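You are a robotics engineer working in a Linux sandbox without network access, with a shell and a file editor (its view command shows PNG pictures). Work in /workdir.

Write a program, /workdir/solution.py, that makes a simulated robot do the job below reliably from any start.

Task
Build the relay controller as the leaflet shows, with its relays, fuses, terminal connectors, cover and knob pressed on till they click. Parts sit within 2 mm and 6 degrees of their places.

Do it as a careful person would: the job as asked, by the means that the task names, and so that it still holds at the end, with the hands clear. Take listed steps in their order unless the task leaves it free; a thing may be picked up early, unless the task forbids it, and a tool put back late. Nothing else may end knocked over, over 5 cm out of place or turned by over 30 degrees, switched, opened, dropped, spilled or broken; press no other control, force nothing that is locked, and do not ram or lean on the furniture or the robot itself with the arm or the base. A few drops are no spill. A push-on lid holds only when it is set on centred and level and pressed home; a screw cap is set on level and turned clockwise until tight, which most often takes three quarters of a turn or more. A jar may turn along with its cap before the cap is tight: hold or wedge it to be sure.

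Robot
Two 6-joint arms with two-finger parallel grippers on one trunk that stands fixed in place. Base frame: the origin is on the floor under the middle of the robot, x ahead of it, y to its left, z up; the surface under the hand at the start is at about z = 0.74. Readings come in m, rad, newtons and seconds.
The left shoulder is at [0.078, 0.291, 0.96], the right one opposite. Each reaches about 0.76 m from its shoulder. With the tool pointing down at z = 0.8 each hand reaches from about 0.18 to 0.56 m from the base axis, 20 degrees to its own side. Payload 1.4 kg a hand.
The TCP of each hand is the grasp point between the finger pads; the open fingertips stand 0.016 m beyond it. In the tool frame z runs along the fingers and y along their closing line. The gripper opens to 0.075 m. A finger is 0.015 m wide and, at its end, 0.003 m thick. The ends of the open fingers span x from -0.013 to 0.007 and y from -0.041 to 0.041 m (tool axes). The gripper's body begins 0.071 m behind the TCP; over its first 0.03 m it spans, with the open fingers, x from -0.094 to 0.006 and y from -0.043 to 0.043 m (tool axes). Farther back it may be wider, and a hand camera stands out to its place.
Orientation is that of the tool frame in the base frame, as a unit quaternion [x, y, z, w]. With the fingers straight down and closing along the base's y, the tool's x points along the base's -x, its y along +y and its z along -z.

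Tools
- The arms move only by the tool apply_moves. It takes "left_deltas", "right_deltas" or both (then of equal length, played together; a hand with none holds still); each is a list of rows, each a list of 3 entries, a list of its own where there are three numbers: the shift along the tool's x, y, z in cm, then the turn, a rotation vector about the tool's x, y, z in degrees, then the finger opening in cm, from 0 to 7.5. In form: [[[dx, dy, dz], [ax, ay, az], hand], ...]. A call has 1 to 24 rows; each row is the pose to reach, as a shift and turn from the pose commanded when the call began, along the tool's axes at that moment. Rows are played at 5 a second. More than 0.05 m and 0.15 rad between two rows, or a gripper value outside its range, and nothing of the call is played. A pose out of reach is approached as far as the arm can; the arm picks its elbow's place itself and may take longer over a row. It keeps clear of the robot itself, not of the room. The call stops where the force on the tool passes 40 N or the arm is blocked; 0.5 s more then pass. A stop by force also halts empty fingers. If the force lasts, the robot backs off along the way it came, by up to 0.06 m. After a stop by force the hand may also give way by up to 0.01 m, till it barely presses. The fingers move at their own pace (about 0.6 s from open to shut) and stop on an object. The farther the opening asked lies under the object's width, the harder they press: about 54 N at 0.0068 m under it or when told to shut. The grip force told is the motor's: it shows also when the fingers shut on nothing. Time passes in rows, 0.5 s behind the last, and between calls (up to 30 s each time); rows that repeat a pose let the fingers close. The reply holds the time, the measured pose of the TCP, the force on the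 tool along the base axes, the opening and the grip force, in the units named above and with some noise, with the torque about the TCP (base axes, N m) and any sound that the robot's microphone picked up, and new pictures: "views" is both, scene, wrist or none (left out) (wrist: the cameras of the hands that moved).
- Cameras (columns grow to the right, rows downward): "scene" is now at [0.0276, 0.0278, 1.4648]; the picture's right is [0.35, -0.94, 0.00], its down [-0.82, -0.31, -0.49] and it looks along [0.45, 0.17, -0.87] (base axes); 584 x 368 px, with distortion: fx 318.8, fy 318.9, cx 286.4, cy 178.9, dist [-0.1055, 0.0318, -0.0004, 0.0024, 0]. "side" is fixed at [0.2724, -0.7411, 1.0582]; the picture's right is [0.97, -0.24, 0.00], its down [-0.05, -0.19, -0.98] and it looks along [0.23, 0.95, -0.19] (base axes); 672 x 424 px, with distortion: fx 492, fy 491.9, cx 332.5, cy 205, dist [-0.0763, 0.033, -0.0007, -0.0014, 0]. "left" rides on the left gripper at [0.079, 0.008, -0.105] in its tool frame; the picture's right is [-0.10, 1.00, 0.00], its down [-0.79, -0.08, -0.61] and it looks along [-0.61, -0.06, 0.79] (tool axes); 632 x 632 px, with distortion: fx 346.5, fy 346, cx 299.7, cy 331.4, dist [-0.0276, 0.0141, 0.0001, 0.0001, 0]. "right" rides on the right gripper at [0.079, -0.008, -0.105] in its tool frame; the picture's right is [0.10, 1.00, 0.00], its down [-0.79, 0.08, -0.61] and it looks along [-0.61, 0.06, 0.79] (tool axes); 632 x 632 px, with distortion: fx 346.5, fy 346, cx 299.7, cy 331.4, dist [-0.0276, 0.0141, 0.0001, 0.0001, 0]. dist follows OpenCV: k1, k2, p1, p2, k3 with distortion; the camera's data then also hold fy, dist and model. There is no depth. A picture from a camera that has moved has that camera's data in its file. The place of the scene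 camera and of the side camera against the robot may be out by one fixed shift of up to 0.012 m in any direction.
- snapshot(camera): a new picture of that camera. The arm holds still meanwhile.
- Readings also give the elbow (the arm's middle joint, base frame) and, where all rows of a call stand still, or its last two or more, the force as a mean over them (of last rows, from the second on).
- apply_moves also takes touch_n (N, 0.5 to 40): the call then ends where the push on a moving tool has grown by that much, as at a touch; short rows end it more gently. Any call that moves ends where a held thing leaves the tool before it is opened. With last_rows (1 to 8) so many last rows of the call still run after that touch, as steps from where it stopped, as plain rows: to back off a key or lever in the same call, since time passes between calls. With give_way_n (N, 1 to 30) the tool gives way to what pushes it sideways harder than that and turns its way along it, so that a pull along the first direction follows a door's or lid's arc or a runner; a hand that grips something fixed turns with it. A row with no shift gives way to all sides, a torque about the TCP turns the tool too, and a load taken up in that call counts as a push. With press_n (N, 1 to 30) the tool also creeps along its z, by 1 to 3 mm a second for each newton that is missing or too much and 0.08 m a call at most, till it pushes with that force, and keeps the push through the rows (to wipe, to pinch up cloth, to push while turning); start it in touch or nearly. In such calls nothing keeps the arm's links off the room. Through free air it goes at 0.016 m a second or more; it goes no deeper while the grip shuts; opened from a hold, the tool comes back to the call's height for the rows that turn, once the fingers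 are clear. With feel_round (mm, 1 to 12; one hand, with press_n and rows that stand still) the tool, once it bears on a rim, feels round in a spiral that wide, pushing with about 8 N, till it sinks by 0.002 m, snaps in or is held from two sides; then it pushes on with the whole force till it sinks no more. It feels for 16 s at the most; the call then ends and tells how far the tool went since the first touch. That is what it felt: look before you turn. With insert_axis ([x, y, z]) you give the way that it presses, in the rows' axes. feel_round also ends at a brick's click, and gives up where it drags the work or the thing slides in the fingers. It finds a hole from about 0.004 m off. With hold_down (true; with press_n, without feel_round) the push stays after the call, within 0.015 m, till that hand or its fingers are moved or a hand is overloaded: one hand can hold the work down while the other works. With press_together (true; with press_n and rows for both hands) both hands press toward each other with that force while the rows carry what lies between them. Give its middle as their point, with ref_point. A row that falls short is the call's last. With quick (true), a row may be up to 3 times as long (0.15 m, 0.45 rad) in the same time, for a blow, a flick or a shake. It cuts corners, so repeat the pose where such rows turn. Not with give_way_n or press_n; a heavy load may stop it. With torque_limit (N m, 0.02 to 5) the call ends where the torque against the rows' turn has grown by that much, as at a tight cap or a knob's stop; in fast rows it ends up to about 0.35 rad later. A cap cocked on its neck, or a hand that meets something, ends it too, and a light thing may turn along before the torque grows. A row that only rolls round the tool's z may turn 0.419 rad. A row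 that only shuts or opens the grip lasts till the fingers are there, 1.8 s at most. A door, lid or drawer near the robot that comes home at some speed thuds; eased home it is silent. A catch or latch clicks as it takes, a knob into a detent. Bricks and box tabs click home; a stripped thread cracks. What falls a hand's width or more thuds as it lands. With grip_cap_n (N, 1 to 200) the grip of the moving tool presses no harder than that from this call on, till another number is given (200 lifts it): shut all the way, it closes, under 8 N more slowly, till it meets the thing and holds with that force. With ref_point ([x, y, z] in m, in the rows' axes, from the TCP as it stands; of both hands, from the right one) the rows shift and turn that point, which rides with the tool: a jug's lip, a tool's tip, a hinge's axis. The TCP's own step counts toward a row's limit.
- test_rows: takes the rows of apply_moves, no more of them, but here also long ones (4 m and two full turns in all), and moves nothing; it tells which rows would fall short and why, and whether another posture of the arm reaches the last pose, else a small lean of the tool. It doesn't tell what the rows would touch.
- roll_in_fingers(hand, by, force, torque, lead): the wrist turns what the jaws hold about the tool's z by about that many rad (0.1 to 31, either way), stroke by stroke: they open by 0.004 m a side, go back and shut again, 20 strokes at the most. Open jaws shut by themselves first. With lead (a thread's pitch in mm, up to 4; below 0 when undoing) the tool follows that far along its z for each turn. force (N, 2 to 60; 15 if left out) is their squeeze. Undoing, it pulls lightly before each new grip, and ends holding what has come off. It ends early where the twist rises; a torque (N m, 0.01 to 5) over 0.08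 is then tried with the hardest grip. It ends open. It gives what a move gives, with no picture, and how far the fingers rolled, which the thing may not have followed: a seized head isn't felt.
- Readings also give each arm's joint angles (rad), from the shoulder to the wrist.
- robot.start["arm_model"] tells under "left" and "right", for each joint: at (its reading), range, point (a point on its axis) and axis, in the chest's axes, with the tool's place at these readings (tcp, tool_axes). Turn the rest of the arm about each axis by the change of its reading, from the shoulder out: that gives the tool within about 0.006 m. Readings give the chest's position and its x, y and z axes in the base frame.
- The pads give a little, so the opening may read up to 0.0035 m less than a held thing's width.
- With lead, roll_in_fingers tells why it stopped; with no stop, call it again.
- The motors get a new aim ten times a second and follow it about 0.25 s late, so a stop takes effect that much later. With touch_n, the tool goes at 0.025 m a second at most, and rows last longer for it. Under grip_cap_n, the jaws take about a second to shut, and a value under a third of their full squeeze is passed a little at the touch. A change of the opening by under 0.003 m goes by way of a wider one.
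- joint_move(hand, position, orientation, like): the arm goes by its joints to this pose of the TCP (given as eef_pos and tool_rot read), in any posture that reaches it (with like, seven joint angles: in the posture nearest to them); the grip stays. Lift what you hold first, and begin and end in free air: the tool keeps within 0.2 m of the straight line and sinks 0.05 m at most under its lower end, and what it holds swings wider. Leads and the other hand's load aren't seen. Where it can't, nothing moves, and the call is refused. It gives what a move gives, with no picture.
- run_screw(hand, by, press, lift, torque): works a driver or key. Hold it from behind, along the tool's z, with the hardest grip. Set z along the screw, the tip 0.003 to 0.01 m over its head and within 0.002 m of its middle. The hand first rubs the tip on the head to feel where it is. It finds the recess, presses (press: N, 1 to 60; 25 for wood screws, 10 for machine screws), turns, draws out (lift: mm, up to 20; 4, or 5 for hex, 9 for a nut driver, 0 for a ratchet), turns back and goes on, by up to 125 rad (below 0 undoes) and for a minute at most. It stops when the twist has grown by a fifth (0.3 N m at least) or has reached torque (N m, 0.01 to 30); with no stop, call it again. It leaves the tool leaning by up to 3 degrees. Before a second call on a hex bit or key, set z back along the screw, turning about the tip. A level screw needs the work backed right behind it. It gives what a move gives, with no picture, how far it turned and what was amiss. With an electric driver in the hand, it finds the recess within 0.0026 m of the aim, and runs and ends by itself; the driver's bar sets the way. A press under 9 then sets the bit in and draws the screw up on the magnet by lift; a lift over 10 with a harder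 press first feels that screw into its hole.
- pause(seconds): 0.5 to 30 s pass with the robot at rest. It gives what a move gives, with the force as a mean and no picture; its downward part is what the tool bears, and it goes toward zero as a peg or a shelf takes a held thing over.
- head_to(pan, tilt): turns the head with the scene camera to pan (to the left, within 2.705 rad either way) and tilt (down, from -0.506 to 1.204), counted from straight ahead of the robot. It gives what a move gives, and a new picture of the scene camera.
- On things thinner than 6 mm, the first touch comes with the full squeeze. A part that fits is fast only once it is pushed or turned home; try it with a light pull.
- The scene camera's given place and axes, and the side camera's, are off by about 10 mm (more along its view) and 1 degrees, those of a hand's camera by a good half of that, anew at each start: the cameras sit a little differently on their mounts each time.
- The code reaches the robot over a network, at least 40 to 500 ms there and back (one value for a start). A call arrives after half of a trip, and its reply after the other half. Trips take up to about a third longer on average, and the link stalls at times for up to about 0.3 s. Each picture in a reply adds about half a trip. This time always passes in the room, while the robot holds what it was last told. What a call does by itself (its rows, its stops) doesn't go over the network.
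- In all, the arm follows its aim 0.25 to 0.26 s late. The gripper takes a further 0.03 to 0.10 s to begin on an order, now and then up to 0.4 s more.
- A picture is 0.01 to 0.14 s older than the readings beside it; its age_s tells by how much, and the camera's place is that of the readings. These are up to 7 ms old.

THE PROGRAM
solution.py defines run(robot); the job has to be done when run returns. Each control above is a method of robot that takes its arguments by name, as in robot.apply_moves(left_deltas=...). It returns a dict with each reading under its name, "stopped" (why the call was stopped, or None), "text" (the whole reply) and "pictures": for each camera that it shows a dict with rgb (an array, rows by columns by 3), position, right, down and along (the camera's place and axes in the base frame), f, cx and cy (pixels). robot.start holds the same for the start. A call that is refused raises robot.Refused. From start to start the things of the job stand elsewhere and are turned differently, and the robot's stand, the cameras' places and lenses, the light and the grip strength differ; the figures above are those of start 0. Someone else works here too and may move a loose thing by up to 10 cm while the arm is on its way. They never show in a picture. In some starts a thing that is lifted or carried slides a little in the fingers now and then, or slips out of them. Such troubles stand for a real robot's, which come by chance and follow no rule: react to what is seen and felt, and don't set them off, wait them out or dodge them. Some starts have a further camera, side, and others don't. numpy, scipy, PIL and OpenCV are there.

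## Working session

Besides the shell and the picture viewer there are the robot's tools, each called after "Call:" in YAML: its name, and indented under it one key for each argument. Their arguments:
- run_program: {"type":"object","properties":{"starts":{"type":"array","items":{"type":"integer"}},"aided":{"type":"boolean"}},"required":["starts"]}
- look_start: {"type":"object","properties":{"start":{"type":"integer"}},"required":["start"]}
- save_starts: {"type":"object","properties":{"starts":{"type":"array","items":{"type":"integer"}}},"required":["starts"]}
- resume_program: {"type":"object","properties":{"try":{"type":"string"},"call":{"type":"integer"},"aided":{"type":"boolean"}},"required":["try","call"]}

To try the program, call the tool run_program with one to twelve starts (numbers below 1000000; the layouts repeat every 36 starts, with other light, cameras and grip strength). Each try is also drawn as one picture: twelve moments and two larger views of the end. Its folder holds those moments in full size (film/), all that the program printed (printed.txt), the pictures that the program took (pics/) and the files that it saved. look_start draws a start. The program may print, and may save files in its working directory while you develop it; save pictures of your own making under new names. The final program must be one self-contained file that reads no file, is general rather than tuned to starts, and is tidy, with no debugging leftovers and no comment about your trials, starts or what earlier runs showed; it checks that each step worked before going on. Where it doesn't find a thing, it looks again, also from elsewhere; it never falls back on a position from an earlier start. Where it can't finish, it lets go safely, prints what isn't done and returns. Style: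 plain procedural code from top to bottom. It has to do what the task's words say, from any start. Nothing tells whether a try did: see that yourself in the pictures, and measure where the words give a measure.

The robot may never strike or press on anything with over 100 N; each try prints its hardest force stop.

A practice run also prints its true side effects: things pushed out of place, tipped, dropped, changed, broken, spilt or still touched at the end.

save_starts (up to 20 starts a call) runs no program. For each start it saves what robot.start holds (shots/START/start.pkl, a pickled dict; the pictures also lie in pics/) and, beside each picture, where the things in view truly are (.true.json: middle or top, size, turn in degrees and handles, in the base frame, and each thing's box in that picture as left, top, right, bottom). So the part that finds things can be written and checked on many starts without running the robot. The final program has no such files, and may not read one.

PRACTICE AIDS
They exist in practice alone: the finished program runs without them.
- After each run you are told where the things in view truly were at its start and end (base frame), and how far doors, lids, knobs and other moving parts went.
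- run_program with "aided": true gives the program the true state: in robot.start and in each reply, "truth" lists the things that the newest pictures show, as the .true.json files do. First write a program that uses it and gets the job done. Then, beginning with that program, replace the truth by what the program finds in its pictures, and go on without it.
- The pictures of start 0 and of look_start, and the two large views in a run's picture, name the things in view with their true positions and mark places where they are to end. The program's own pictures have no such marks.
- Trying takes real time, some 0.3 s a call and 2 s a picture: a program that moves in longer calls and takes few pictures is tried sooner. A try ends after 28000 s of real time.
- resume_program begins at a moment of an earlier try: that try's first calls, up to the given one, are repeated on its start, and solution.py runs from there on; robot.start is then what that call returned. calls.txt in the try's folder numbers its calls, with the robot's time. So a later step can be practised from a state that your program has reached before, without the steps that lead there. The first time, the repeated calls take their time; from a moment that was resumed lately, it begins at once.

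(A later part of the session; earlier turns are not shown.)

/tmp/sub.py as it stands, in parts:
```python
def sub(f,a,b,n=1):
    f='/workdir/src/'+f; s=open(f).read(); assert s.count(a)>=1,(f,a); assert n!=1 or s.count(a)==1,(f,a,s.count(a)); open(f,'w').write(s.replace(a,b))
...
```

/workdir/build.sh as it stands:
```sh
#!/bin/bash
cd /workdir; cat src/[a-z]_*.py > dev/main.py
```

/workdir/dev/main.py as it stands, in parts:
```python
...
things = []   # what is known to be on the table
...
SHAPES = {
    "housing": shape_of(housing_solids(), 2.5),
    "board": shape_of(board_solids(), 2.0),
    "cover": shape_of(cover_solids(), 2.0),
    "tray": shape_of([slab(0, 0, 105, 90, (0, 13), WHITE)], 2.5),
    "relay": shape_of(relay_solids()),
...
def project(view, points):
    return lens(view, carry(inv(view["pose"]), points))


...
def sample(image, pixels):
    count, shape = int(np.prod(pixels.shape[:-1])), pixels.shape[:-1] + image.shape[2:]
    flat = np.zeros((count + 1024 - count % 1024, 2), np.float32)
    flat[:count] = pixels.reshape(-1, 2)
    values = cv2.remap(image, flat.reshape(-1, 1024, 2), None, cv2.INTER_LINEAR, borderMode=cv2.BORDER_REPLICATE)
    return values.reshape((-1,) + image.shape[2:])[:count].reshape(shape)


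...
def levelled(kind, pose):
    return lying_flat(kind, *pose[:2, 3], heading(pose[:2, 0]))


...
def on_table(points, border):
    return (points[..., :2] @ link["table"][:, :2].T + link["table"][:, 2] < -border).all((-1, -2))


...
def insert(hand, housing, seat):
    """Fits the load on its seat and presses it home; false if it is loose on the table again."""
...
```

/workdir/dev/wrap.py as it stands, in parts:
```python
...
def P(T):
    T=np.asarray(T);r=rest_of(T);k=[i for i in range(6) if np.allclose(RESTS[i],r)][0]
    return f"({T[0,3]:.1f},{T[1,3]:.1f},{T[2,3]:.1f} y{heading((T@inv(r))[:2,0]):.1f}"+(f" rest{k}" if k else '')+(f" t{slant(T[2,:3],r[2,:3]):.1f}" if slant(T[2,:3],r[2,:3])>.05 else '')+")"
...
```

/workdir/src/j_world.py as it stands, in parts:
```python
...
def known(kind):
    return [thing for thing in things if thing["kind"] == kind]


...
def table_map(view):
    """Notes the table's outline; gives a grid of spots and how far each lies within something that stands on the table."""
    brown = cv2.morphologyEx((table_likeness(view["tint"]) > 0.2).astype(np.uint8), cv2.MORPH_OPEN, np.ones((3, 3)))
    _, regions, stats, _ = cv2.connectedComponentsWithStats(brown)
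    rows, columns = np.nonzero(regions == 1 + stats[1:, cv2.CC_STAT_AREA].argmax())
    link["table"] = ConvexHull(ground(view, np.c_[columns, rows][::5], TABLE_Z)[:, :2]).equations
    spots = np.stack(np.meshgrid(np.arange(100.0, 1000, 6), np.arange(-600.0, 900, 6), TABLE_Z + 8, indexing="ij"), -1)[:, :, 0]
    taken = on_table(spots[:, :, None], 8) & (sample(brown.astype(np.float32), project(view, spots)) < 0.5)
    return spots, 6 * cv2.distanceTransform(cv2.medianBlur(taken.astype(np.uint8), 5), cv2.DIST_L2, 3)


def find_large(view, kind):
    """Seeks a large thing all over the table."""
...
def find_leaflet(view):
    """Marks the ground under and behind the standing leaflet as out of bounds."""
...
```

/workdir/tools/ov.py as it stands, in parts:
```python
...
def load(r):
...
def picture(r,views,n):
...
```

```bash
cd /workdir && cat src/k_hands.py
```

```text
# ---------------------------------------------------------------- travelling

SAFE_Z = TABLE_Z + 82


def radial(hand, points):
    """The heading of points from an arm's shoulder, and their distance from it."""
    out = (points - shoulder(hand))[..., :2]
    return heading(out), norm(out, axis=-1)


def lowest(hand, poses):
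    """The height of the lowest point of a hand and its load."""
    load, points = arms[hand]["load"], [(0, 0, 16), *lattice([-96, 9], [-66, 66], [-60]), *lattice([101], [-26, 26], [-101])]
    if load:
        points = np.vstack([points, carry(inv(load["grip"]), load["shape"]["corners"] - (0, 0, 15 * (load["kind"] in LARGE)))])
    return carry(poses, points)[..., 2].min(-1)


def way_up(hand, pose):
    """Poses that lead from one near the table to a safe height, and then in from the leaflet."""
    bearing, distance = radial(hand, pose[:3, 3])
    inward = np.arange(0, 200, 4)[:, None] * -turn(Z, bearing)[:2, 0]
    raised = shift(*inward.T, max(0, SAFE_Z - lowest(hand, pose))) @ pose
    first = (leeway(hand, raised) > 0).argmax()
    return [raised[first], raised[int(np.clip((distance - 520) / 4, first, len(raised) - 1))]]


def travel(hand, goal, gap=None):
    """Takes a hand to a safe height over a pose, the other hand having made way; false if it was stopped."""
    for other in SIDE:
        if other != hand:
            park(other)
    arms[hand]["parked"] = False
    return fly(hand, goal, gap)


def fly(hand, goal, gap=None):
    here, (up, out), (down, back) = tool(hand), way_up(hand, tool(hand)), way_up(hand, goal)
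    rise, path = straight(here, up), []
    if up[2, 3] > here[2, 3] + 20:
        rise = straight(here, shift(0, 0, 16) @ here, 9) + straight(shift(0, 0, 16) @ here, up) + [up]
    if norm((here - goal)[:2, 3]) > 40 or slant(here[:3, :3].T, goal[:3, :3].T).max() > 20:
        path += straight(up, out) * int(norm(up - out) > 1)
        arc = np.array(sweep(hand, out, back))
        arc[:, 2, 3] += np.maximum(0, SAFE_Z - lowest(hand, arc))
        path += list(arc) + straight(back, down) * int(norm(back - down) > 1)
    else:
        path += straight(up, down)
    if gap in (None, arms[hand]["gap"]) or up[2, 3] < here[2, 3] + 5:
        return play(hand, rise + path + [down] * 3, gap)
    return play(hand, rise) and drive(hand, inverse(hand, np.array(path + [down] * 3)), gap)


def park(hand):
    if not arms[hand]["parked"]:
        arms[hand]["parked"] = fly(hand, shift(110, 555 * SIDE[hand], 1000) @ pointing(79 * SIDE[hand]), 75)


def viewpoint(hand, target, postures, distance):
    """The first pose within reach, of some rolls, pitches and outward tilts, from which the hand's camera has a target before it."""
    roll, pitch, outward = np.transpose(postures)
    poses = turn(Z, radial(hand, target)[0]) @ turn(Y, -outward) @ pointing(roll, pitch)
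    poses[:, :3, 3] = target - poses[:, :3, :3] @ carry(arms[hand]["eye"], [distance * unit(np.array([0, -0.3, 1]))])[0]
    poses[:, 2, 3] += np.maximum(0, SAFE_Z - lowest(hand, poses))
    usable = (leeway(hand, poses) > 5) & (room(relief(), poses, gripper_points(75)) == len(MARGINS) - 1)
    return poses[usable.argmax()] if usable.any() else None


def look_at(hand, target, postures, distance):
    """A picture of a place on the table from a hand's camera, or None."""
    pose = viewpoint(hand, target, postures, distance)
    if pose is None or not travel(hand, pose, 75):
        return None
    settle(hand, pose, 12)
    return look(hand)


# ---------------------------------------------------------------- getting ready

HEAD_POSES = [(0.15, 0.9), (0.5, 0.85), (-0.25, 0.95)]
CALIBRATION_POSTURES = [(0, 0), (0, 28), (-45, 15), (-90, 0), (-90, -25), (45, -10), (90, 0), (90, 25)]


def survey(number=0):
    for hand in SIDE:
        park(hand)
    return overview(*HEAD_POSES[number % len(HEAD_POSES)])


def find_all_large():
    """Finds the tray, the board, the cover and the housing with the head's camera; gives those sightings."""
    sightings = []
    for number in range(len(HEAD_POSES)):
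        view = survey(number)
        for kind in ("tray", "board", "cover", "housing"):
            result = dict(share=0) if known(kind) else find_large(view, kind)
            if result["share"] > 0.5:
                things.append(dict(kind=kind, shape=SHAPES[kind], pose=levelled(kind, result["pose"])))
                sightings.append(sighting(view, things[-1], result))
        find_leaflet(view)
        if all(known(kind) for kind in LARGE):
            break
    if not all(known(kind) for kind in ("board", "cover", "housing")):
        raise RuntimeError("the housing, the board or the cover is not to be seen")
    return sightings


def calibrate(sightings):
    """Looks at the large things in many postures, to learn where the hands and cameras truly are."""
    for hand in ("left", "right"):
        count = 0
        marks = sorted((thing for thing in things if thing["kind"] in LARGE), key=lambda thing: radial(hand, thing["pose"][:3, 3])[1])
        for number, (roll, pitch) in enumerate(CALIBRATION_POSTURES):
            for outward in (0, 15, 30, 45):
                posture = [(roll, pitch, outward)]
                in_reach = [mark for mark in marks if viewpoint(hand, mark["pose"][:3, 3], posture, 290) is not None]
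                if in_reach:
                    break
            view = in_reach and look_at(hand, in_reach[-1 if number == 1 else number % len(in_reach)]["pose"][:3, 3], posture, 290)
            for mark in marks if view else []:
                shown = in_plain_sight(view, outskirts(mark), covered(view, view["screens"], 5)).mean() > 0.7
                result = sight(view, mark, 35 if count < 3 else 14, True) if shown and norm(mark["pose"][:3, 3] - view["pose"][:3, 3]) < 430 else None
                if result and result["share"] > 0.55:
                    sightings.append(sighting(view, mark, result))
                    count += 1
            if count and (number < 3 or number == len(CALIBRATION_POSTURES) - 1):
                solve_calibration(sightings)
        if count < 3 and hand == BUILDER:
            raise RuntimeError("the hand's camera does not make out the large parts")
    solve_calibration(sightings)


def get_ready():
    for hand in SIDE:
        park(hand)
        find_fingers(hand)
    calibrate(find_all_large())
    view = survey()
    find_leaflet(view)
    notice(view)


# ---------------------------------------------------------------- seeking, taking and setting down

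def inspect(thing, number=0):
    """Looks at a thing from near; true if it is there, and then its pose is exact."""
    target = middle_of(thing)
    hands = sorted(SIDE, key=lambda hand: radial(hand, target)[1] - 600 * (hand == BUILDER and radial(hand, target)[1] < 575))
    postures = lattice(np.roll([0, 40, -40], -number), [12, 25, 38, 0, -15], [0])
    view = look_at(hands[0], target, postures, 290 if thing["kind"] in LARGE else 195)
    view = view or look_at(hands[0], target, postures, 340) or look_at(hands[1], target, postures, 300)
    seen = notice(view) if view else []
    for other in seen:
        if other["kind"] in PAINTS and (other is thing or not other["sure"]) and norm(middle_of(other) - target) < 85:
            other["sure"] = examine(view, other)
    if thing["kind"] == "housing" and thing["shape"] is SHAPES["housing"] and view:
        mark = yellow_end(view, thing["pose"])
        thing["pose"] = thing["pose"] @ turn(Z, 180 * (mark < 0))
        if abs(mark) < 0.3:
            return False
    return any(other is thing for other in seen) and thing.get("sure", True)


def locate(kind):
    """A loose part of some kind, freshly seen from near; it is sought anew where it is not found."""
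    for number in range(9):
        candidates = sorted(known(kind), key=lambda thing: (-thing.get("handled", 0), thing.get("doubts", 0), radial(BUILDER, middle_of(thing))[1]))
        if candidates and candidates[0].get("doubts", 0) < 2:
            thing, before = candidates[0], middle_of(candidates[0])
            if inspect(thing, thing.get("doubts", 0)) and norm(middle_of(thing) - before) < 40:
                thing["doubts"] = 0
                return thing
            thing.update(doubts=thing.get("doubts", 0) + 1, handled=0)
            continue
        view = survey(number)
        notice(view)
        for thing in candidates:
            thing["doubts"] = 0
            result = find_large(view, kind) if kind in LARGE else dict(share=0)
            if result["share"] > 0.5:
                thing["pose"] = levelled(kind, result["pose"])
    raise RuntimeError(f"the {kind} is not to be found")


def refit(view, shape, pose, firmness, others, reach):
    """Fits a body that may lie some mm off its expected pose, in its plane of freedom."""
    results = [fit(view, shape, pose, firmness, others, (6, 4, 3, 2))]
    if results[0]["share"] < 0.62:
        spreads, axes = np.linalg.eigh(inv(firmness))
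        offsets = lattice(*[np.linspace(-reach, reach, 9)] * 3) * np.sqrt(spreads[3:]) @ axes[:, 3:].T
        trials = np.array([pose @ twist(offset) for offset in offsets])
        results += [fit(view, shape, trial, firmness, others, (5, 3, 2), pose) for trial in by_edges(view, shape, pose, trials, others, 2)]
    return max(results, key=lambda result: result["share"] + 0.06 * (result is results[0]))


def neighbours(thing):
    return bodies(other for other in things if other is not thing and (other.get("sure") or other["kind"] in LARGE)
                  and norm((outskirts(other) - middle_of(thing))[:, :2], axis=1).min() < 70)


def holds(hand):
    return opening(hand) > 2.5


def take(thing, move):
    """Grips a thing as planned; false if it was not where it had been or was not caught."""
    hand, gap = move["hand"], move["width"] + 8 + min(10, 2 * move["margins"][0] - 2)
    thing["tried"] = thing.get("tried", []) + [move["grip"]]
    if not travel(hand, thing["pose"] @ move["grip"], gap):
        return False
    for heights in ((40, 24), (60,)):
        glide(hand, thing["pose"] @ move["grip"], heights)
        view = look(hand)
        result = refit(view, thing["shape"], thing["pose"], slack(thing["pose"], UP, 3.5, 3, 3, 0.25), view["screens"] + neighbours(thing), 3)
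        if result["share"] > 0.42 and norm((result["pose"] - thing["pose"])[:3, 3]) < 13:
            break
    else:
        return False
    goal = result["pose"] @ move["grip"]
    if not glide(hand, goal, (30,) * (heights[-1] > 30) + (13, 4, 0)):
        return False
    x, _, z, _, pitch, _ = untwist(inv(goal) @ tool(hand))
    set_fingers(hand, 0)
    if not holds(hand) or (move["goal"] is not None and abs(opening(hand) + 1.2 - move["width"]) > 3.5):
        set_fingers(hand, gap)
        return False
    forget(thing)
    thing.update(grip=move["grip"] @ shift(x, 0, z) @ turn(Y, pitch), handled=link["reply"]["clock"], tried=[])
    arms[hand]["load"] = thing
    return True


def lift_clear(hand):
    path = straight(tool(hand), shift(0, 0, 32) @ tool(hand), 9)
    play(hand, path + path[-1:])


def let_go(hand, slackness):
    """Opens the fingers a little and lifts them clear; the thing counts as lying where it was held."""
    thing, arms[hand]["load"] = arms[hand]["load"], None
    thing["pose"] = tool(hand) @ inv(thing["grip"])
    set_fingers(hand, opening(hand) + slackness)
    lift_clear(hand)
    return thing


def lost(hand):
    """Notes that a thing has left the fingers, somewhere on the way."""
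    thing, arms[hand]["load"] = arms[hand]["load"], None
    spot = tool(hand)[:3, 3]
    thing.update(roughly(thing["kind"], spot) if thing["kind"] in PAINTS else dict(pose=levelled(thing["kind"], tool(hand) @ inv(thing["grip"]))))
    things.append(thing)


def in_fingers(view, thing, looseness):
    """Where a load is expected in a picture, and how firmly; a fuse is seen from straight above, which does not tell its tilt."""
    pose = view["tool"] @ inv(thing["grip"])
    spin = 0.1 if family(thing["kind"]) == "fuse" else 3 * looseness
    return pose, slack(pose, view["tool"][:3, 1], 1.5 * looseness, spin, 0.5 * looseness, 0.8 * looseness)


def check_grip(hand, view, others, reach):
    """Measures how the load sits in the fingers, in which it may have slid; gives the share of its edges seen."""
    thing = arms[hand]["load"]
    result = refit(view, thing["shape"], *in_fingers(view, thing, 1), view["screens"] + others, reach)
    if result["share"] > 0.4:
        thing["grip"] = inv(result["pose"]) @ view["tool"]
    return result["share"]


def carry_to(hand, pose):
    """Brings the load over a pose; false if it was lost."""
    for _ in range(3):
        if travel(hand, pose @ arms[hand]["load"]["grip"]) or not holds(hand):
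            break
    if not holds(hand):
        lost(hand)
    return holds(hand)


def put(hand, pose, margin=6):
    """Sets the load down on the table; false if it was lost on the way."""
    if not carry_to(hand, pose):
        return False
    thing = arms[hand]["load"]
    glide(hand, pose @ thing["grip"], (25,))
    check_grip(hand, look(hand), [], 3)
    glide(hand, pose @ thing["grip"], (10, 3))
    land(hand, 2.5)
    let_go(hand, 8 + min(6, 2 * margin - 2))
    thing.update(pose=pose, sure=True)
    things.append(thing)
    return True
```

```bash
cd /workdir && cat src/l_fit.py
```

```text
# ---------------------------------------------------------------- pressing parts home

# For each part: how far over its seat it may first touch, under what height it is pressed, under what height
# it stands safely in its guides, and the forces with which it is pressed.
FITS = {"board": (13, 3.5, 3.5, (14,)), "relay": (6, 5.25, 3, (17, 23, 28)), "fuse": (8, 7.1, 5, (18, 23, 28)),
        "connector": (7, 4, 4, (15, 22)), "cover": (13, 4, 4, (18, 26)), "knob": (10.5, 7, 7, (15, 24))}
PINNED = ("relay", "fuse")   # these land with their pins on a level floor
# Where a part is slid to find its seat: mm across the line between the fingers, and along it.
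SEARCH = [(0, 0), (0, 0), (0.8, 0.1), (-0.8, -0.1), (0.3, 0.6), (-0.3, -0.6), (2, 0), (-2, 0.2), (3, -0.2), (-3, 0)]


def find_housing(view, housing, others):
    """Fits the housing with all that is in it; true if it was made out."""
    firmness = slack(housing["pose"], UP, 4, 2, 2, 1)
    result = refit(view, housing["shape"], housing["pose"], firmness, view["screens"] + others, 2.5)
    made_out = result["share"] > 0.45 and result["found"] > 50
    if made_out:
        housing["pose"] = result["pose"]
    return made_out


def misfit(seat, pose, shape):
    """How a part lies against its seat, in the housing's axes: its shift, its turn about the vertical, and its highest lift."""
    error = inv(shift(*seat[:3, 3])) @ pose @ inv(seat) @ shift(*seat[:3, 3])
    lift = (carry(pose, shape["corners"]) - carry(seat, shape["corners"]))[shape["corners"][:, 2] < 8.5, 2].max()
    return np.r_[error[:2, 3], 0], heading(error[:2, 0]), lift


def held_misfit(hand, housing, seat):
    """Looks how the load lies against its seat; None if the housing is not made out."""
    view, part = look(hand), arms[hand]["load"]
    if not find_housing(view, housing, [(part["shape"], view["tool"] @ inv(part["grip"]))]):
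        return None
    result = fit(view, part["shape"], *in_fingers(view, part, 0.5), view["screens"] + bodies([housing]), (3, 2))
    pose = inv(housing["pose"]) @ result["pose"]
    lift, ray = misfit(seat, pose, part["shape"])[2], (inv(housing["pose"]) @ view["pose"])[:3, 3] - carry(pose, [(0, 0, 28)])[0]
    if family(part["kind"]) in PINNED and part.get("misjudged") is None and lift < FITS[family(part["kind"])][0] + 2.5:
        part["misjudged"] = FITS[family(part["kind"])][0] - lift   # distance is told less surely than direction
    return misfit(seat, shift(*ray / ray[2] * (part.get("misjudged") or 0)) @ pose, part["shape"])


def relax(hand, point):
    """Takes the push off a hand that has pressed."""
    bear(hand, unloaded(hand, tool(hand), point), -0.5 * UP, point)


def press(hand, housing, seat, aim):
    """Presses the load down; true if it clicks or sinks into its guides."""
    part, clicks = arms[hand]["load"], link["clicks"]
    point, (_, _, safe, forces) = inv(part["grip"])[:3, 3], FITS[family(part["kind"])]
    for force in forces:
        if not bear(hand, aim, -force * UP, point, 6) or link["clicks"] > clicks:
            break
    bear(hand, aim, -8 * UP, point, 3)
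    seen = None if link["clicks"] > clicks else held_misfit(hand, housing, seat)
    return link["clicks"] > clicks or (seen is not None and seen[2] < safe)


def engage(hand, housing, seat):
    """Lands the load on its seat, slides it lightly till it enters and presses it down; true if it went in."""
    part, clicks = arms[hand]["load"], link["clicks"]
    touch, ready, _, _ = FITS[family(part["kind"])]
    point, along = inv(part["grip"])[:3, 3], (seat @ part["grip"])[:3, 1]
    attitude, push, slid, part["misjudged"] = housing["pose"] @ shift(0, 0, touch + 2) @ seat @ part["grip"], 1.4, None, None
    if not glide(hand, attitude, (19, 9, 3, 0)):
        return False
    land(hand, 3)
    for step in SEARCH + [None]:
        seen = held_misfit(hand, housing, seat) if holds(hand) and link["clicks"] == clicks else None
        if seen is None or norm(seen[0]) > 8 or seen[2] > touch + 8:
            break
        offset, yaw, lift = seen
        attitude = turn(Z, heading((tool(hand) @ inv(attitude))[:2, 0]) - yaw) @ attitude
        rest = unloaded(hand, attitude, point)
        if lift < ready and norm(offset) < 3.5:
            if press(hand, housing, seat, shift(0, 0, -lift) @ rest):
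                return True
            slid = part["misjudged"] = None
        elif step is not None:
            if slid:
                push = np.clip(push + np.clip((1 + (slid[0] - offset) @ slid[1]) / 6, -0.35, 0.3), 0.6, 2.4)
            wanted = step[0] * np.cross(along, UP) + step[1] * along
            slid, way = (wanted, unit(wanted - offset)), housing["pose"][:3, :3] @ (wanted - offset)
            bear(hand, rest, -UP, point, 2)
            bear(hand, shift(*way) @ rest, push * unit(way) - UP, point, 6)
            bear(hand, shift(*(way - 3 * UP)) @ rest, -7 * UP, point, 3)
    return link["clicks"] > clicks


def seated_lift(hand, housing, part, seat):
    """How far a part that was let go stands over its seat, or None if it is not seen there."""
    view, pose = look(hand), housing["pose"] @ seat
    find_housing(view, housing, [(part["shape"], pose)])
    pose = housing["pose"] @ seat
    results = [fit(view, part["shape"], shift(0, 0, lift) @ pose, slack(pose, UP, 0.5, 1, 4, 1.5), view["screens"] + bodies([housing]), (4, 3, 2))
               for lift in (0, 3)]
    best = max(results, key=lambda result: result["share"])
    offset, _, lift = misfit(seat, inv(housing["pose"]) @ best["pose"], part["shape"])
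    return lift if best["share"] > 0.35 and norm(offset) < 2 else None


def push_home(hand, housing, part, seat):
    """Presses on the top of a part with the shut fingertips till it clicks."""
    clicks, tip = link["clicks"], np.array([1.3, 0, 16])
    top = seat @ shift(0, 0, HANDLES.get(part["kind"], part["shape"]["solids"][0])[0][:, 2].max() + 2)
    grips = top @ pointing(np.array([0, 180])) @ shift(*-tip)
    grip = grips[efforts(hand, relief(), housing["pose"][None], grips, np.zeros(2, int))[0].argmin()]
    if not (travel(hand, housing["pose"] @ grip, 0) and glide(hand, housing["pose"] @ grip, (22,))):
        return
    find_housing(look(hand), housing, [(part["shape"], housing["pose"] @ seat)])
    glide(hand, housing["pose"] @ grip, (9, 3))
    land(hand, 3)
    aim = shift(0, 0, -1) @ unloaded(hand, housing["pose"] @ grip, tip)
    for force in (22, 27, 32):
        if not bear(hand, aim, -force * UP, tip, 7) or link["clicks"] > clicks:
            break
    relax(hand, tip)
    lift_clear(hand)


def approach(hand, housing, seat):
    """Brings the load over its seat by way of a place beside the housing, where both show well; false if either is lost."""
    part = arms[hand]["load"]
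    over = shift(0, 0, FITS[family(part["kind"])][0]) @ seat
    beside = housing["pose"] @ shift(0, np.array([-1, 1]) * (85 if part["kind"] in LARGE else 105) - seat[1, 3], 48) @ seat
    beside = beside[np.argmin(radial(hand, beside[:, :3, 3])[1] + 1000 * (leeway(hand, beside @ part["grip"]) < 3))]
    if not carry_to(hand, beside):
        return False
    settle(hand, way_up(hand, beside @ part["grip"])[0], 3)
    view = look(hand)
    check_grip(hand, view, bodies([housing]), 3)
    found = find_housing(view, housing, [(part["shape"], view["tool"] @ inv(part["grip"]))])
    if not carry_to(hand, housing["pose"] @ over):
        return False
    glide(hand, housing["pose"] @ over @ part["grip"], (22,))
    if part["kind"] != "board":
        view = look(hand)
        found = find_housing(view, housing, [(part["shape"], view["tool"] @ inv(part["grip"]))])
    return found


def make_sure(hand, housing, part, seat, clicks):
    """Lets a part go in its seat and, if it has not clicked, pushes it home; the board does not click."""
    let_go(hand, 10)
    for attempt in range(3):
        lift = seated_lift(hand, housing, part, seat)
        if link["clicks"] > clicks or (lift is not None and lift < 1.3 and (part["kind"] == "board" or attempt == 2)):
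            housing["shape"] = joined(housing["shape"], part["shape"], seat)
            return
        if attempt < 2:
            push_home(hand, housing, part, seat)
    raise RuntimeError(f"the {part['kind']} does not go home")


def insert(hand, housing, seat):
    """Fits the load on its seat and presses it home; false if it is loose on the table again."""
    part, clicks, went_in = arms[hand]["load"], link["clicks"], False
    for _ in range(2):
        if went_in or not approach(hand, housing, seat):
            break
        went_in = engage(hand, housing, seat)
        relax(hand, inv(part["grip"])[:3, 3])
    if went_in:
        make_sure(hand, housing, part, seat, clicks)
    housing["pose"] = levelled("housing", housing["pose"])
    if arms[hand]["load"]:
        set_aside_load(hand)
    return went_in


# ---------------------------------------------------------------- the job

def set_aside_load(hand):
    """Sets what a hand holds down at a free place."""
    part, layers = arms[hand]["load"], relief()
    if not holds(hand):
        return lost(hand)
    places = free_places(part, layers, RESTS[:3] if family(part["kind"]) == "fuse" else RESTS[:1])
    cost = efforts(hand, layers, places, part["grip"][None], np.array([round(opening(hand))]))[0][:, 0]
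    put(hand, places[(cost + 99 * (family(part["kind"]) == "fuse") * places[:, 2, 2]).argmin()])


def clear_away(thing, site):
    """Moves a loose thing to a free place outside the work zone."""
    size = np.ptp(thing["shape"]["corners"], axis=0).max() / 2 + 20
    for _ in range(4):
        if not inspect(thing):
            return
        places = free_places(thing, relief(), [rest_of(thing["pose"])],
                             lambda spots: distance_to_zone(site, np.c_[spots, 0 * spots[:, 0]][:, None]) > size)
        move = plan(thing, places, norm(places[:, :2, 3] - (330, 250), axis=1) / 30, False) if len(places) else None
        if move is None or (take(thing, move) and put(move["hand"], move["target"]) and move["goal"] is not None):
            return


def in_the_way(site):
    return [thing for thing in things if thing["kind"] not in ("housing", "tray", "leaflet") and distance_to_zone(site, outskirts(thing)) == 0]


def place_housing():
    """Sets the housing where the building hand reaches all of it with ease."""
    for _ in range(8):
        housing = locate("housing")
        sites, costs = best_sites(housing)
        stays = site_costs(housing, housing["pose"][None])[0] < costs[0] + 20
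        blockers = in_the_way(housing["pose"] if stays else sites[0])
        if blockers:
            clear_away(blockers[0], housing["pose"] if stays else sites[0])
            continue
        free = [not in_the_way(site) for site in sites]
        move = None if stays else plan(housing, sites[free], costs[free], False)
        if move is None:
            return housing
        if take(housing, move):
            put(move["hand"], move["target"])
    return locate("housing")


def mount(kind, seats, housing):
    """Brings a part of some kind to the housing, gripping it anew as often as needed, and fits it."""
    for _ in range(12):
        part = locate(kind)
        move = plan(part, housing["pose"] @ seats, np.zeros(len(seats)), True)
        if move is None:
            near = [other for other in things if other is not part and other["kind"] in (*PAINTS, "cover", "board")
                    and norm((outskirts(other) - middle_of(part))[:, :2], axis=1).min() < 60]
            for blocker in (in_the_way(housing["pose"]) + near)[:1]:
                clear_away(blocker, housing["pose"])
        elif take(part, move):
            if move["goal"] is None:
                put(move["hand"], move["target"], move["margins"][1])
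            elif insert(move["hand"], housing, seats[move["goal"]]):
                return
            else:
                locate("housing")
    raise RuntimeError(f"the {kind} could not be fitted")


def withdraw():
    for hand in SIDE:
        if arms[hand]["load"]:
            set_aside_load(hand)
        park(hand)


def run(robot):
    begin(robot)
    to_do = [task for step in STEPS for task in step]
    try:
        get_ready()
        housing = place_housing()
        while to_do:
            mount(*to_do[0], housing)
            print("fitted:", to_do.pop(0)[0])
    except (RuntimeError, robot.Refused) as trouble:
        print(f"stopped because {trouble}; not fitted:", ", ".join(kind for kind, _ in to_do))
    try:
        withdraw()
    except robot.Refused as trouble:
        print("could not withdraw the hands:", trouble)
```

```bash
cd /workdir; cat tools/lg.py tools/ov.py tools/st.py tools/sub.py
```

```text
"""lg.py RUN [from [to]] [-v]: compact log"""
import sys,re,glob
a=[x for x in sys.argv[1:] if x[0]!='-'];v='-v' in sys.argv
lo=int(a[1]) if len(a)>1 else 0;hi=int(a[2]) if len(a)>2 else 10**9
out=[];cur='';last=None
for l in open(sorted(glob.glob(f'/workdir/runs/{a[0]}*'))[0]+'/log.txt'):
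    m=re.match(r'\s*(\d+)\s+([\d.]+)\s+(.*)',l)
    if not m: cur+='\n'+l.rstrip();continue
    n,t,s=int(m[1]),float(m[2]),m[3].strip()
    if not lo<=n<=hi: continue
    w=s.split()
    if v: out.append(f'{n} '+s.replace('share ','')[:190]);continue
    if w[0] in('mount','place_housing','withdraw'): out.append(cur);cur=f'#{n} {t:.0f}s {s}:'
    elif w[0]=='plan':
        m=re.search(r'-> \[(\w)\w+ w(\d+).*?->\((.*?)\) cost (\d+) goal (\w+)',s);cur+=f' [{m[1]}{m[2]} c{m[4]}'+('' if m[5]!='None' else ' via '+re.sub(r'\.\d','',m[3]))+']' if m else ' [NOPLAN]'
    elif w[0] in('take','put','approach','engage','press'): cur+=f' {w[0][:3].upper()}{n}'
    elif w[0] in('clear_away','set_aside_load','push_home','lost','REFUSED'): cur+=' '+s[:44].upper()+f'@{n}'
    elif w[0]=='refit': cur+=' '+re.search(r'share 0?(\S+)',s)[1]
    elif w[0]=='identify': cur+=' i'+w[2][0]+re.search(r'share 0?(\S+)',s)[1]
    elif w[0]=='held_misfit':
        x=re.findall(r'-?\d+\.?\d*',s);cur+=f'({float(x[0]):.1f},{float(x[1]):.1f},{float(x[3]):.0f}°,z{float(x[4]):.1f})' if x else '(None)'
    elif w[0]=='seated_lift': cur+=' lift='+w[2]
    elif w[0]=='!!': cur+=' '+re.sub(r"[{}']|heard: ",'',s[3:]).replace('  ',' ').replace('[ ','[')[:90].upper()
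    elif s.startswith('= False'): cur+=f' ✗{n}'
    elif w[0] in('END','Traceback','NOTE'): cur+=' '+s
out.append(cur);print('\n'.join(out))
"""ov.py RUN view[:full] ... : overlays of the fits made in those views -> v.png"""
import sys,glob,pickle,json; sys.path[:0]=['/workdir/dev','/workdir/tools']
from main import *
import main as M
def folder(r): return sorted(glob.glob(f'/workdir/runs/{r}*'))[0]
def load(r):
    f=open(folder(r)+'/fits.pkl','rb');views={};shapes={};fits={}
    while True:
        try: x=pickle.load(f)
        except Exception: break
        if x[0]=='shape': shapes[x[1]]=x[2]
        elif x[0]=='view': views[x[1]]=x[2:]
        else: fits.setdefault(x[1],[]).append((x[2],shapes[x[3]],x[4],x[5]))
    return views,fits
def picture(r,views,n):
    v=dict(views[n][0]);cam=v['hand'] or 'scene'
    fs=[f for f in sorted(glob.glob(folder(r)+f'/pics/*_{cam}.png'))]
    ns=[k for k in views if (views[k][0]['hand'] or 'scene')==cam]
    off=OFF.setdefault((r,cam),1 if fs[0].split('/')[-1].startswith('000') else 0)
    path=fs[ns.index(n)+off];rgb=cv2.imread(path)[:,:,::-1].copy()
    v['image']=balanced(rgb);v['tint']=tint(v['image']);v['labels']=sort_colours(v['tint']);v['rgb']=rgb
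    v['screens']=[(shape_of(finger_solids(views[n][1])+[PALM]),v['tool'])] if v['hand'] else []
    return v
OFF={}
def draw(view,bodies,s=2,box=None,pad=25,others=()):
    im=np.clip(view['image'],0,255).astype(np.uint8)[:,:,::-1]
    if box is None:
        uv=project(view,carry(bodies[0][1],bodies[0][0]['corners']));box=np.r_[np.clip(uv.min(0)-pad,0,view['size']-20),np.clip(uv.max(0)+pad,20,view['size'])].astype(int)
    s=s or 560/max(box[2]-box[0],box[3]-box[1])
    lo=np.array(box[:2]);im=cv2.resize(im[box[1]:box[3],box[0]:box[2]],None,fx=s,fy=s,interpolation=cv2.INTER_CUBIC)
    for i,(sh,T) in enumerate(bodies):
        for p in expected_edges(view,sh,T,[b for b in bodies if b[0] is not sh]+list(others))[1]:
            cv2.circle(im,tuple((((p-lo+.5)*s-.5)*8).astype(int)),6,[(0,255,255),(255,0,255),(255,255,0)][i%3],-1,cv2.LINE_AA,3)
    return im
def sheet(ims,n,size):
    o=[]
    for im in ims:
        k=min(size[0]/im.shape[1],size[1]/im.shape[0]);a=cv2.resize(im,None,fx=k,fy=k,interpolation=cv2.INTER_AREA)[:size[1],:size[0]]
        b=np.zeros((size[1],size[0],3),np.uint8);b[:a.shape[0],:a.shape[1]]=a;o.append(b)
    while len(o)%n: o=o+[np.zeros_like(o[0])]
    return np.vstack([np.hstack(o[i:i+n]) for i in range(0,len(o),n)])
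if __name__=='__main__':
    ims=[];cache={}
    for a in sys.argv[1:]:
        if '_' in a or a[0]=='r': r=a.lstrip('r');views,fits=cache.setdefault(r,load(r));continue
        n=min(k for k in views if k>=int(a.split(':')[0]));opt=a.split(':')[1] if ':' in a else '';v=picture(r,views,n);F=fits.get(n,[])
        B=[] if 'n' in opt else [(f[1],f[2]) for f in F]
        small=sorted(F,key=lambda f:np.ptp(f[1]['corners']))
        if 'f' in opt or not F: box=np.r_[0,0,v['size']]
        else:
            f=small[-1] if 'b' in opt else small[0];uv=project(v,carry(f[2],f[1]['corners']));pad=20 if 'b' in opt else 45
            box=np.r_[np.clip(uv.min(0)-pad,0,v['size']-20),np.clip(uv.max(0)+pad,20,v['size'])].astype(int)
        im=draw(v,B,0,box,others=v['screens'])
        if v['hand']: im=im[::-1,::-1].copy()
        cv2.putText(im,f"{n} "+' '.join(f'{f[3]:.2f}' for f in F),(4,16),0,.55,(255,255,255),1,cv2.LINE_AA);ims.append(im)
    n=min(len(ims),3 if len(ims)!=4 else 2);cv2.imwrite('/workdir/v.png',sheet(ims,n,(560,560) if len(ims)<5 else (460,460)))
import sys; sys.path[:0]=['/workdir/dev','/workdir/tools']
from ov import *
from wrap import P,short
np.set_printoptions(precision=1,suppress=True,linewidth=170)
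def state(r,n):
    a,t,l,done,names,ids=pickle.load(open(f'{folder(r)}/state{n}.pkl','rb'))
    for x,i in zip(t,ids):
        if i in names: x['shape']=SHAPES[names[i]]
    arms.update(a);things[:]=t;link.update(l);return done
def states(r): return sorted(int(f.split('state')[-1][:-4]) for f in glob.glob(folder(r)+'/state*.pkl'))
def sub(f,a,b,n=1):
    f='/workdir/src/'+f; s=open(f).read(); assert s.count(a)>=1,(f,a); assert n!=1 or s.count(a)==1,(f,a,s.count(a)); open(f,'w').write(s.replace(a,b))
def redo(f,name,text):
    "replace a whole top-level function"
    import re
    f='/workdir/src/'+f; s=open(f).read(); m=re.search(r'^def '+name+r'\(.*?(?=^\S|\Z)',s,re.S|re.M)
    m=re.compile(r'^def '+name+r'\(.*?\n(?=\n\n|\Z)',re.S|re.M).search(s); assert m,name
    open(f,'w').write(s[:m.start()]+text.strip('\n')+'\n'+s[m.end():] if text.strip() else s[:m.start()]+s[m.end()+2:])
```

```bash
cd /workdir && export OMP_NUM_THREADS=1 && head -40 runs/032_start178/log.txt | cut -c1-200; ls runs/032_start178 runs/032_start178/pics
```

```text
   0    0.0 get_ready 
   2    4.2     fit view2 shape8 share 0.88 (105.2,557.2,1002.1 y-100.9 rest5 t0.6) [ 0.4  0.4 -1.9 -0.1 -0.4 -0.1]
   2    4.2     fit view2 shape8 share 0.88 (105.2,557.2,1002.1 y-100.9 rest5 t0.6) [-1.1  0.4  2.1 -0.1 -0.4 -0.1]
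   2    4.2     fit view2 shape8 share 0.88 (105.2,557.2,1002.1 y-100.9 rest5 t0.6) [ 1.9  0.4  2.1 -0.1 -0.4 -0.1]
   2    4.2   find_fingers left -> True  
   4    8.8     fit view4 shape8 share 0.88 (113.6,-547.3,999.9 y100.8 rest5 t0.2) [-0.3 -0.2  1.7 -0.  -0.3  0.2]
   4    8.8     fit view4 shape8 share 0.88 (113.6,-547.3,999.9 y100.8 rest5 t0.2) [-0.3 -0.2 -2.3 -0.  -0.3  0.2]
   4    8.8     fit view4 shape8 share 0.88 (113.6,-547.3,999.9 y100.8 rest5 t0.2) [ 2.7 -0.2 -2.3 -0.  -0.3  0.2]
   4    8.8   find_fingers right -> True  
   5   10.4     best_fit view5 tray share 0.98 (439.3,-150.6,718.1 y89.6 t0.7) 
   5   10.4     best_fit view5 board share 0.80 (467.8,339.4,722.1 y28.3 t0.1) 
   5   10.4     best_fit view5 cover share 0.49 (737.6,-41.7,710.1 y-98.4 t11.5) 
   5   10.4     best_fit view5 housing share 0.67 (572.2,102.9,715.5 y142.4 t2.2) 
   6   14.4     best_fit view6 cover share 0.48 (735.3,-38.5,710.1 y-98.4 t11.5) 
   7   16.9     best_fit view7 cover share 0.48 (736.4,-42.3,711.4 y-95.7 t10.0) 
   7   16.9 withdraw 
   7   16.9 = None  
   7   16.9 END cpu 5
runs/032_start178:
calls.txt
film
film.png
fits.pkl
log.txt
moves.txt
pics
printed.txt
solution.py

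runs/032_start178/pics:
000_left.json
000_left.png
000_right.json
000_right.png
000_scene.json
000_scene.png
000_side.json
000_side.png
002_left.json
002_left.png
005_right.json
005_right.png
006_scene.json
006_scene.png
007_scene.json
007_scene.png
008_scene.json
008_scene.png
```

```bash
cd /workdir && export OMP_NUM_THREADS=1 && python - <<'E'
import cv2,numpy as np
a=cv2.imread('runs/032_start178/pics/006_scene.png');b=cv2.imread('runs/032_start178/pics/008_scene.png')
cv2.imwrite('v.png',cv2.resize(np.vstack([a,b]),None,fx=1.4,fy=1.4,interpolation=cv2.INTER_CUBIC))
E
```

```text
(no output)
```

View /workdir/v.png

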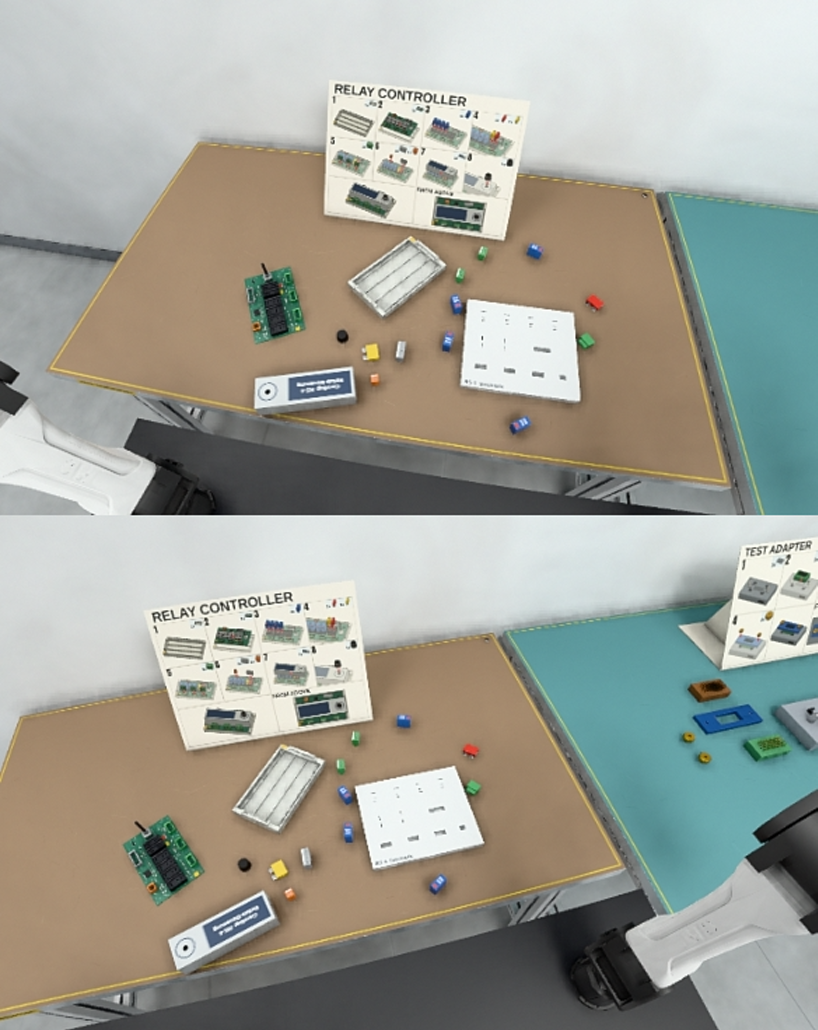

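```bash
cd /workdir && export OMP_NUM_THREADS=1 && python - <<'E'
import sys;sys.path.insert(0,'tools')
from sub import *
sub('j_world.py','''    taken = on_table(spots[:, :, None], 8) & (sample(brown.astype(np.float32), project(view, spots)) < 0.5)
    return spots, 6 * cv2.distanceTransform(cv2.medianBlur(taken.astype(np.uint8), 5), cv2.DIST_L2, 3)''',
'''    taken = cv2.medianBlur((sample(brown.astype(np.float32), project(view, spots)) < 0.5).astype(np.uint8), 5)
    return spots, 6 * cv2.distanceTransform(taken, cv2.DIST_L2, 3) * on_table(spots[:, :, None], 8)''')
E
./build.sh; cat > tools/headtest.py <<'E'
import sys; sys.path[:0]=['/workdir/dev','/workdir/tools']
from st import *
for r in sys.argv[1:]:
    views,fits=load(r);n=min(k for k in views if not views[k][0]['hand']);v=picture(r,views,n);things.clear();o=[]
    for kind in ("tray","board","cover","housing"):
        res=find_large(v,kind);o.append(f"{kind} {res['share']:.2f} {P(res['pose'])}")
        if res['share']>.5: things.append(dict(kind=kind,shape=SHAPES[kind],pose=levelled(kind,res['pose'])))
    find_leaflet(v);L=known('leaflet')[0]['shape']
    print(r,*o,L['low'][:2],L['high'][:2])
E
python tools/headtest.py 032_start{178,144,148,163,171} 031_start{108,112,137}; grep -n "^\(47[0-9]\|48[0-3]\|54[3-9]\|55[0-3]\) " runs/032_start148/moves.txt | cut -d: -f2- | cut -c1-170
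```

```text
032_start178 tray 0.98 (439.3,-150.6,718.1 y89.6 t0.7) board 0.80 (467.8,339.4,722.1 y28.3 t0.1) cover 0.49 (737.6,-41.7,710.1 y-98.4 t11.5) housing 0.67 (572.2,102.9,715.5 y142.4 t2.2) [ 682. -156.] [910. 342.]
032_start144 tray 0.87 (487.2,-185.7,765.7 y90.7 t1.2) board 0.79 (427.1,350.2,769.2 y-97.5 t1.4) cover 0.98 (716.7,291.0,780.4 y170.4 t0.7) housing 0.61 (637.6,79.5,770.5 y91.1 t2.8) [ 712. -294.] [994. 216.]
032_start148 tray 0.98 (454.1,-51.5,732.9 y89.7 t1.3) board 0.83 (345.5,423.6,736.0 y-178.7 t1.4) cover 0.98 (418.6,200.5,739.5 y-177.9 t3.3) housing 0.75 (544.0,318.2,730.4 y-3.5 t1.9) [706. 102.] [916. 594.]
032_start163 tray 0.99 (504.3,-117.8,753.7 y90.4 t0.9) board 0.77 (500.8,486.4,746.0 y-90.4 t0.6) cover 0.98 (662.8,348.5,747.2 y72.9 t1.4) housing 0.71 (542.7,151.7,748.2 y90.7 t1.3) [760.  18.] [994. 528.]
032_start171 tray 0.98 (369.3,-58.7,764.2 y90.2 t1.5) board 0.72 (322.1,599.2,754.6 y-68.4 t0.9) cover 0.98 (409.2,440.7,762.6 y6.6 t1.7) housing 0.64 (299.0,202.2,748.6 y-5.3 t5.8) [670.  -6.] [892. 522.]
031_start108 tray 0.94 (487.6,-178.7,732.7 y90.9 t1.9) board 0.73 (426.2,357.9,746.7 y-97.4 t1.6) cover 0.98 (717.4,299.5,755.2 y170.6 t0.6) housing 0.59 (636.6,87.3,743.6 y91.5 t3.3) [ 712. -276.] [982. 234.]
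031_start112 tray 0.99 (476.2,-39.6,761.0 y91.6 t1.0) board 0.72 (355.0,433.5,755.0 y-177.1 t1.1) cover 0.96 (435.0,213.0,760.6 y-176.0 t0.6) housing 0.65 (553.0,329.9,762.1 y-1.6 t0.9) [754. 132.] [988. 660.]
031_start137 tray 0.94 (414.2,-187.5,737.9 y90.0 t0.4) board 0.73 (340.8,446.9,744.4 y-113.8 t0.6) cover 0.98 (474.0,375.1,745.0 y-94.1 t1.3) housing 0.63 (430.2,116.4,733.7 y82.1 t2.7) [ 634. -150.] [898. 366.]
470 879.7 left rows 5 F[ 1.   0.6 -0.1] gap 22.7 pos [451.6 417.7 801.7] 
472 881.6 left rows 4 F[-0.2  0.  -1.2] gap 22.7 pos [451.7 418.5 837. ] 
473 886.6 left rows 22 F[0.3 0.8 0.5] gap 74.7 pos [109.5 557.5 999.1] 
474 892.0 right rows 24 F[1.7 1.5 1.5] gap 74.9 pos [557.2 -84.2 908.5] 
475 893.2 right rows 3 F[-0.4 -0.5  0. ] gap 74.9 pos [556.9 -83.8 908.1] 
477 897.8 right rows 13 F[-8.  -3.   0.9] gap 41.1 pos [703.7 -34.1 874.4] 
478 900.4 right rows 10 F[-3.9 -1.9  0.2] gap 41.1 pos [692.4 -33.  801.3] 
479 902.6 right rows 8 F[ 2.1  0.5 -0.2] gap 41.1 pos [703.  -30.6 801.9] 
481 904.2 right rows 6 F[ 6.1  3.2 -1.9] gap 41.1 pos [699.5 -30.1 787.6] {'stopped': 'stopped in row 4 (right hand): the force on the tool passed its limit at 40 N (the 
482 905.9 right rows 5 F[-9.5 -3.2  0. ] gap 41.1 pos [691.  -33.  842.3] 
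483 908.9 right rows 12 F[2.4 0.3 2.1] gap 75.1 pos [564.2 -85.2 918.9] 
543 1023.2 left rows 14 F[ 0.7 -0.1 -0.9] gap 74.5 pos [109.  551.7 999.8] 
544 1028.5 right rows 23 F[-0.8 -0.1  0.2] gap 75.0 pos [ 574.9 -226.4  845.6] 
546 1034.3 right rows 20 F[-7.  -0.5 -1.3] gap 40.7 pos [ 642.9 -227.2  864.5] 
547 1036.9 right rows 10 F[5.5 0.2 0.7] gap 40.7 pos [ 562.3 -231.2  802.1] 
548 1039.5 right rows 10 F[ 2.4 -0.5  0.1] gap 40.7 pos [ 603.  -225.8  797.8] 
550 1042.4 right rows 10 F[-28.7  -2.   -5.4] gap 40.7 pos [ 630.9 -225.5  814.7] 
552 1043.5 right rows 4 F[ 6.6 -0.3  0.5] gap 40.7 pos [ 626.3 -225.3  798. ] {'stopped': 'stopped in row 1 (right hand): the arm was blocked; the commanded pose is now t
553 1044.9 right rows 4 F[-7.7 -0.2 -2.4] gap 40.7 pos [ 628.5 -226.5  846. ] 
```

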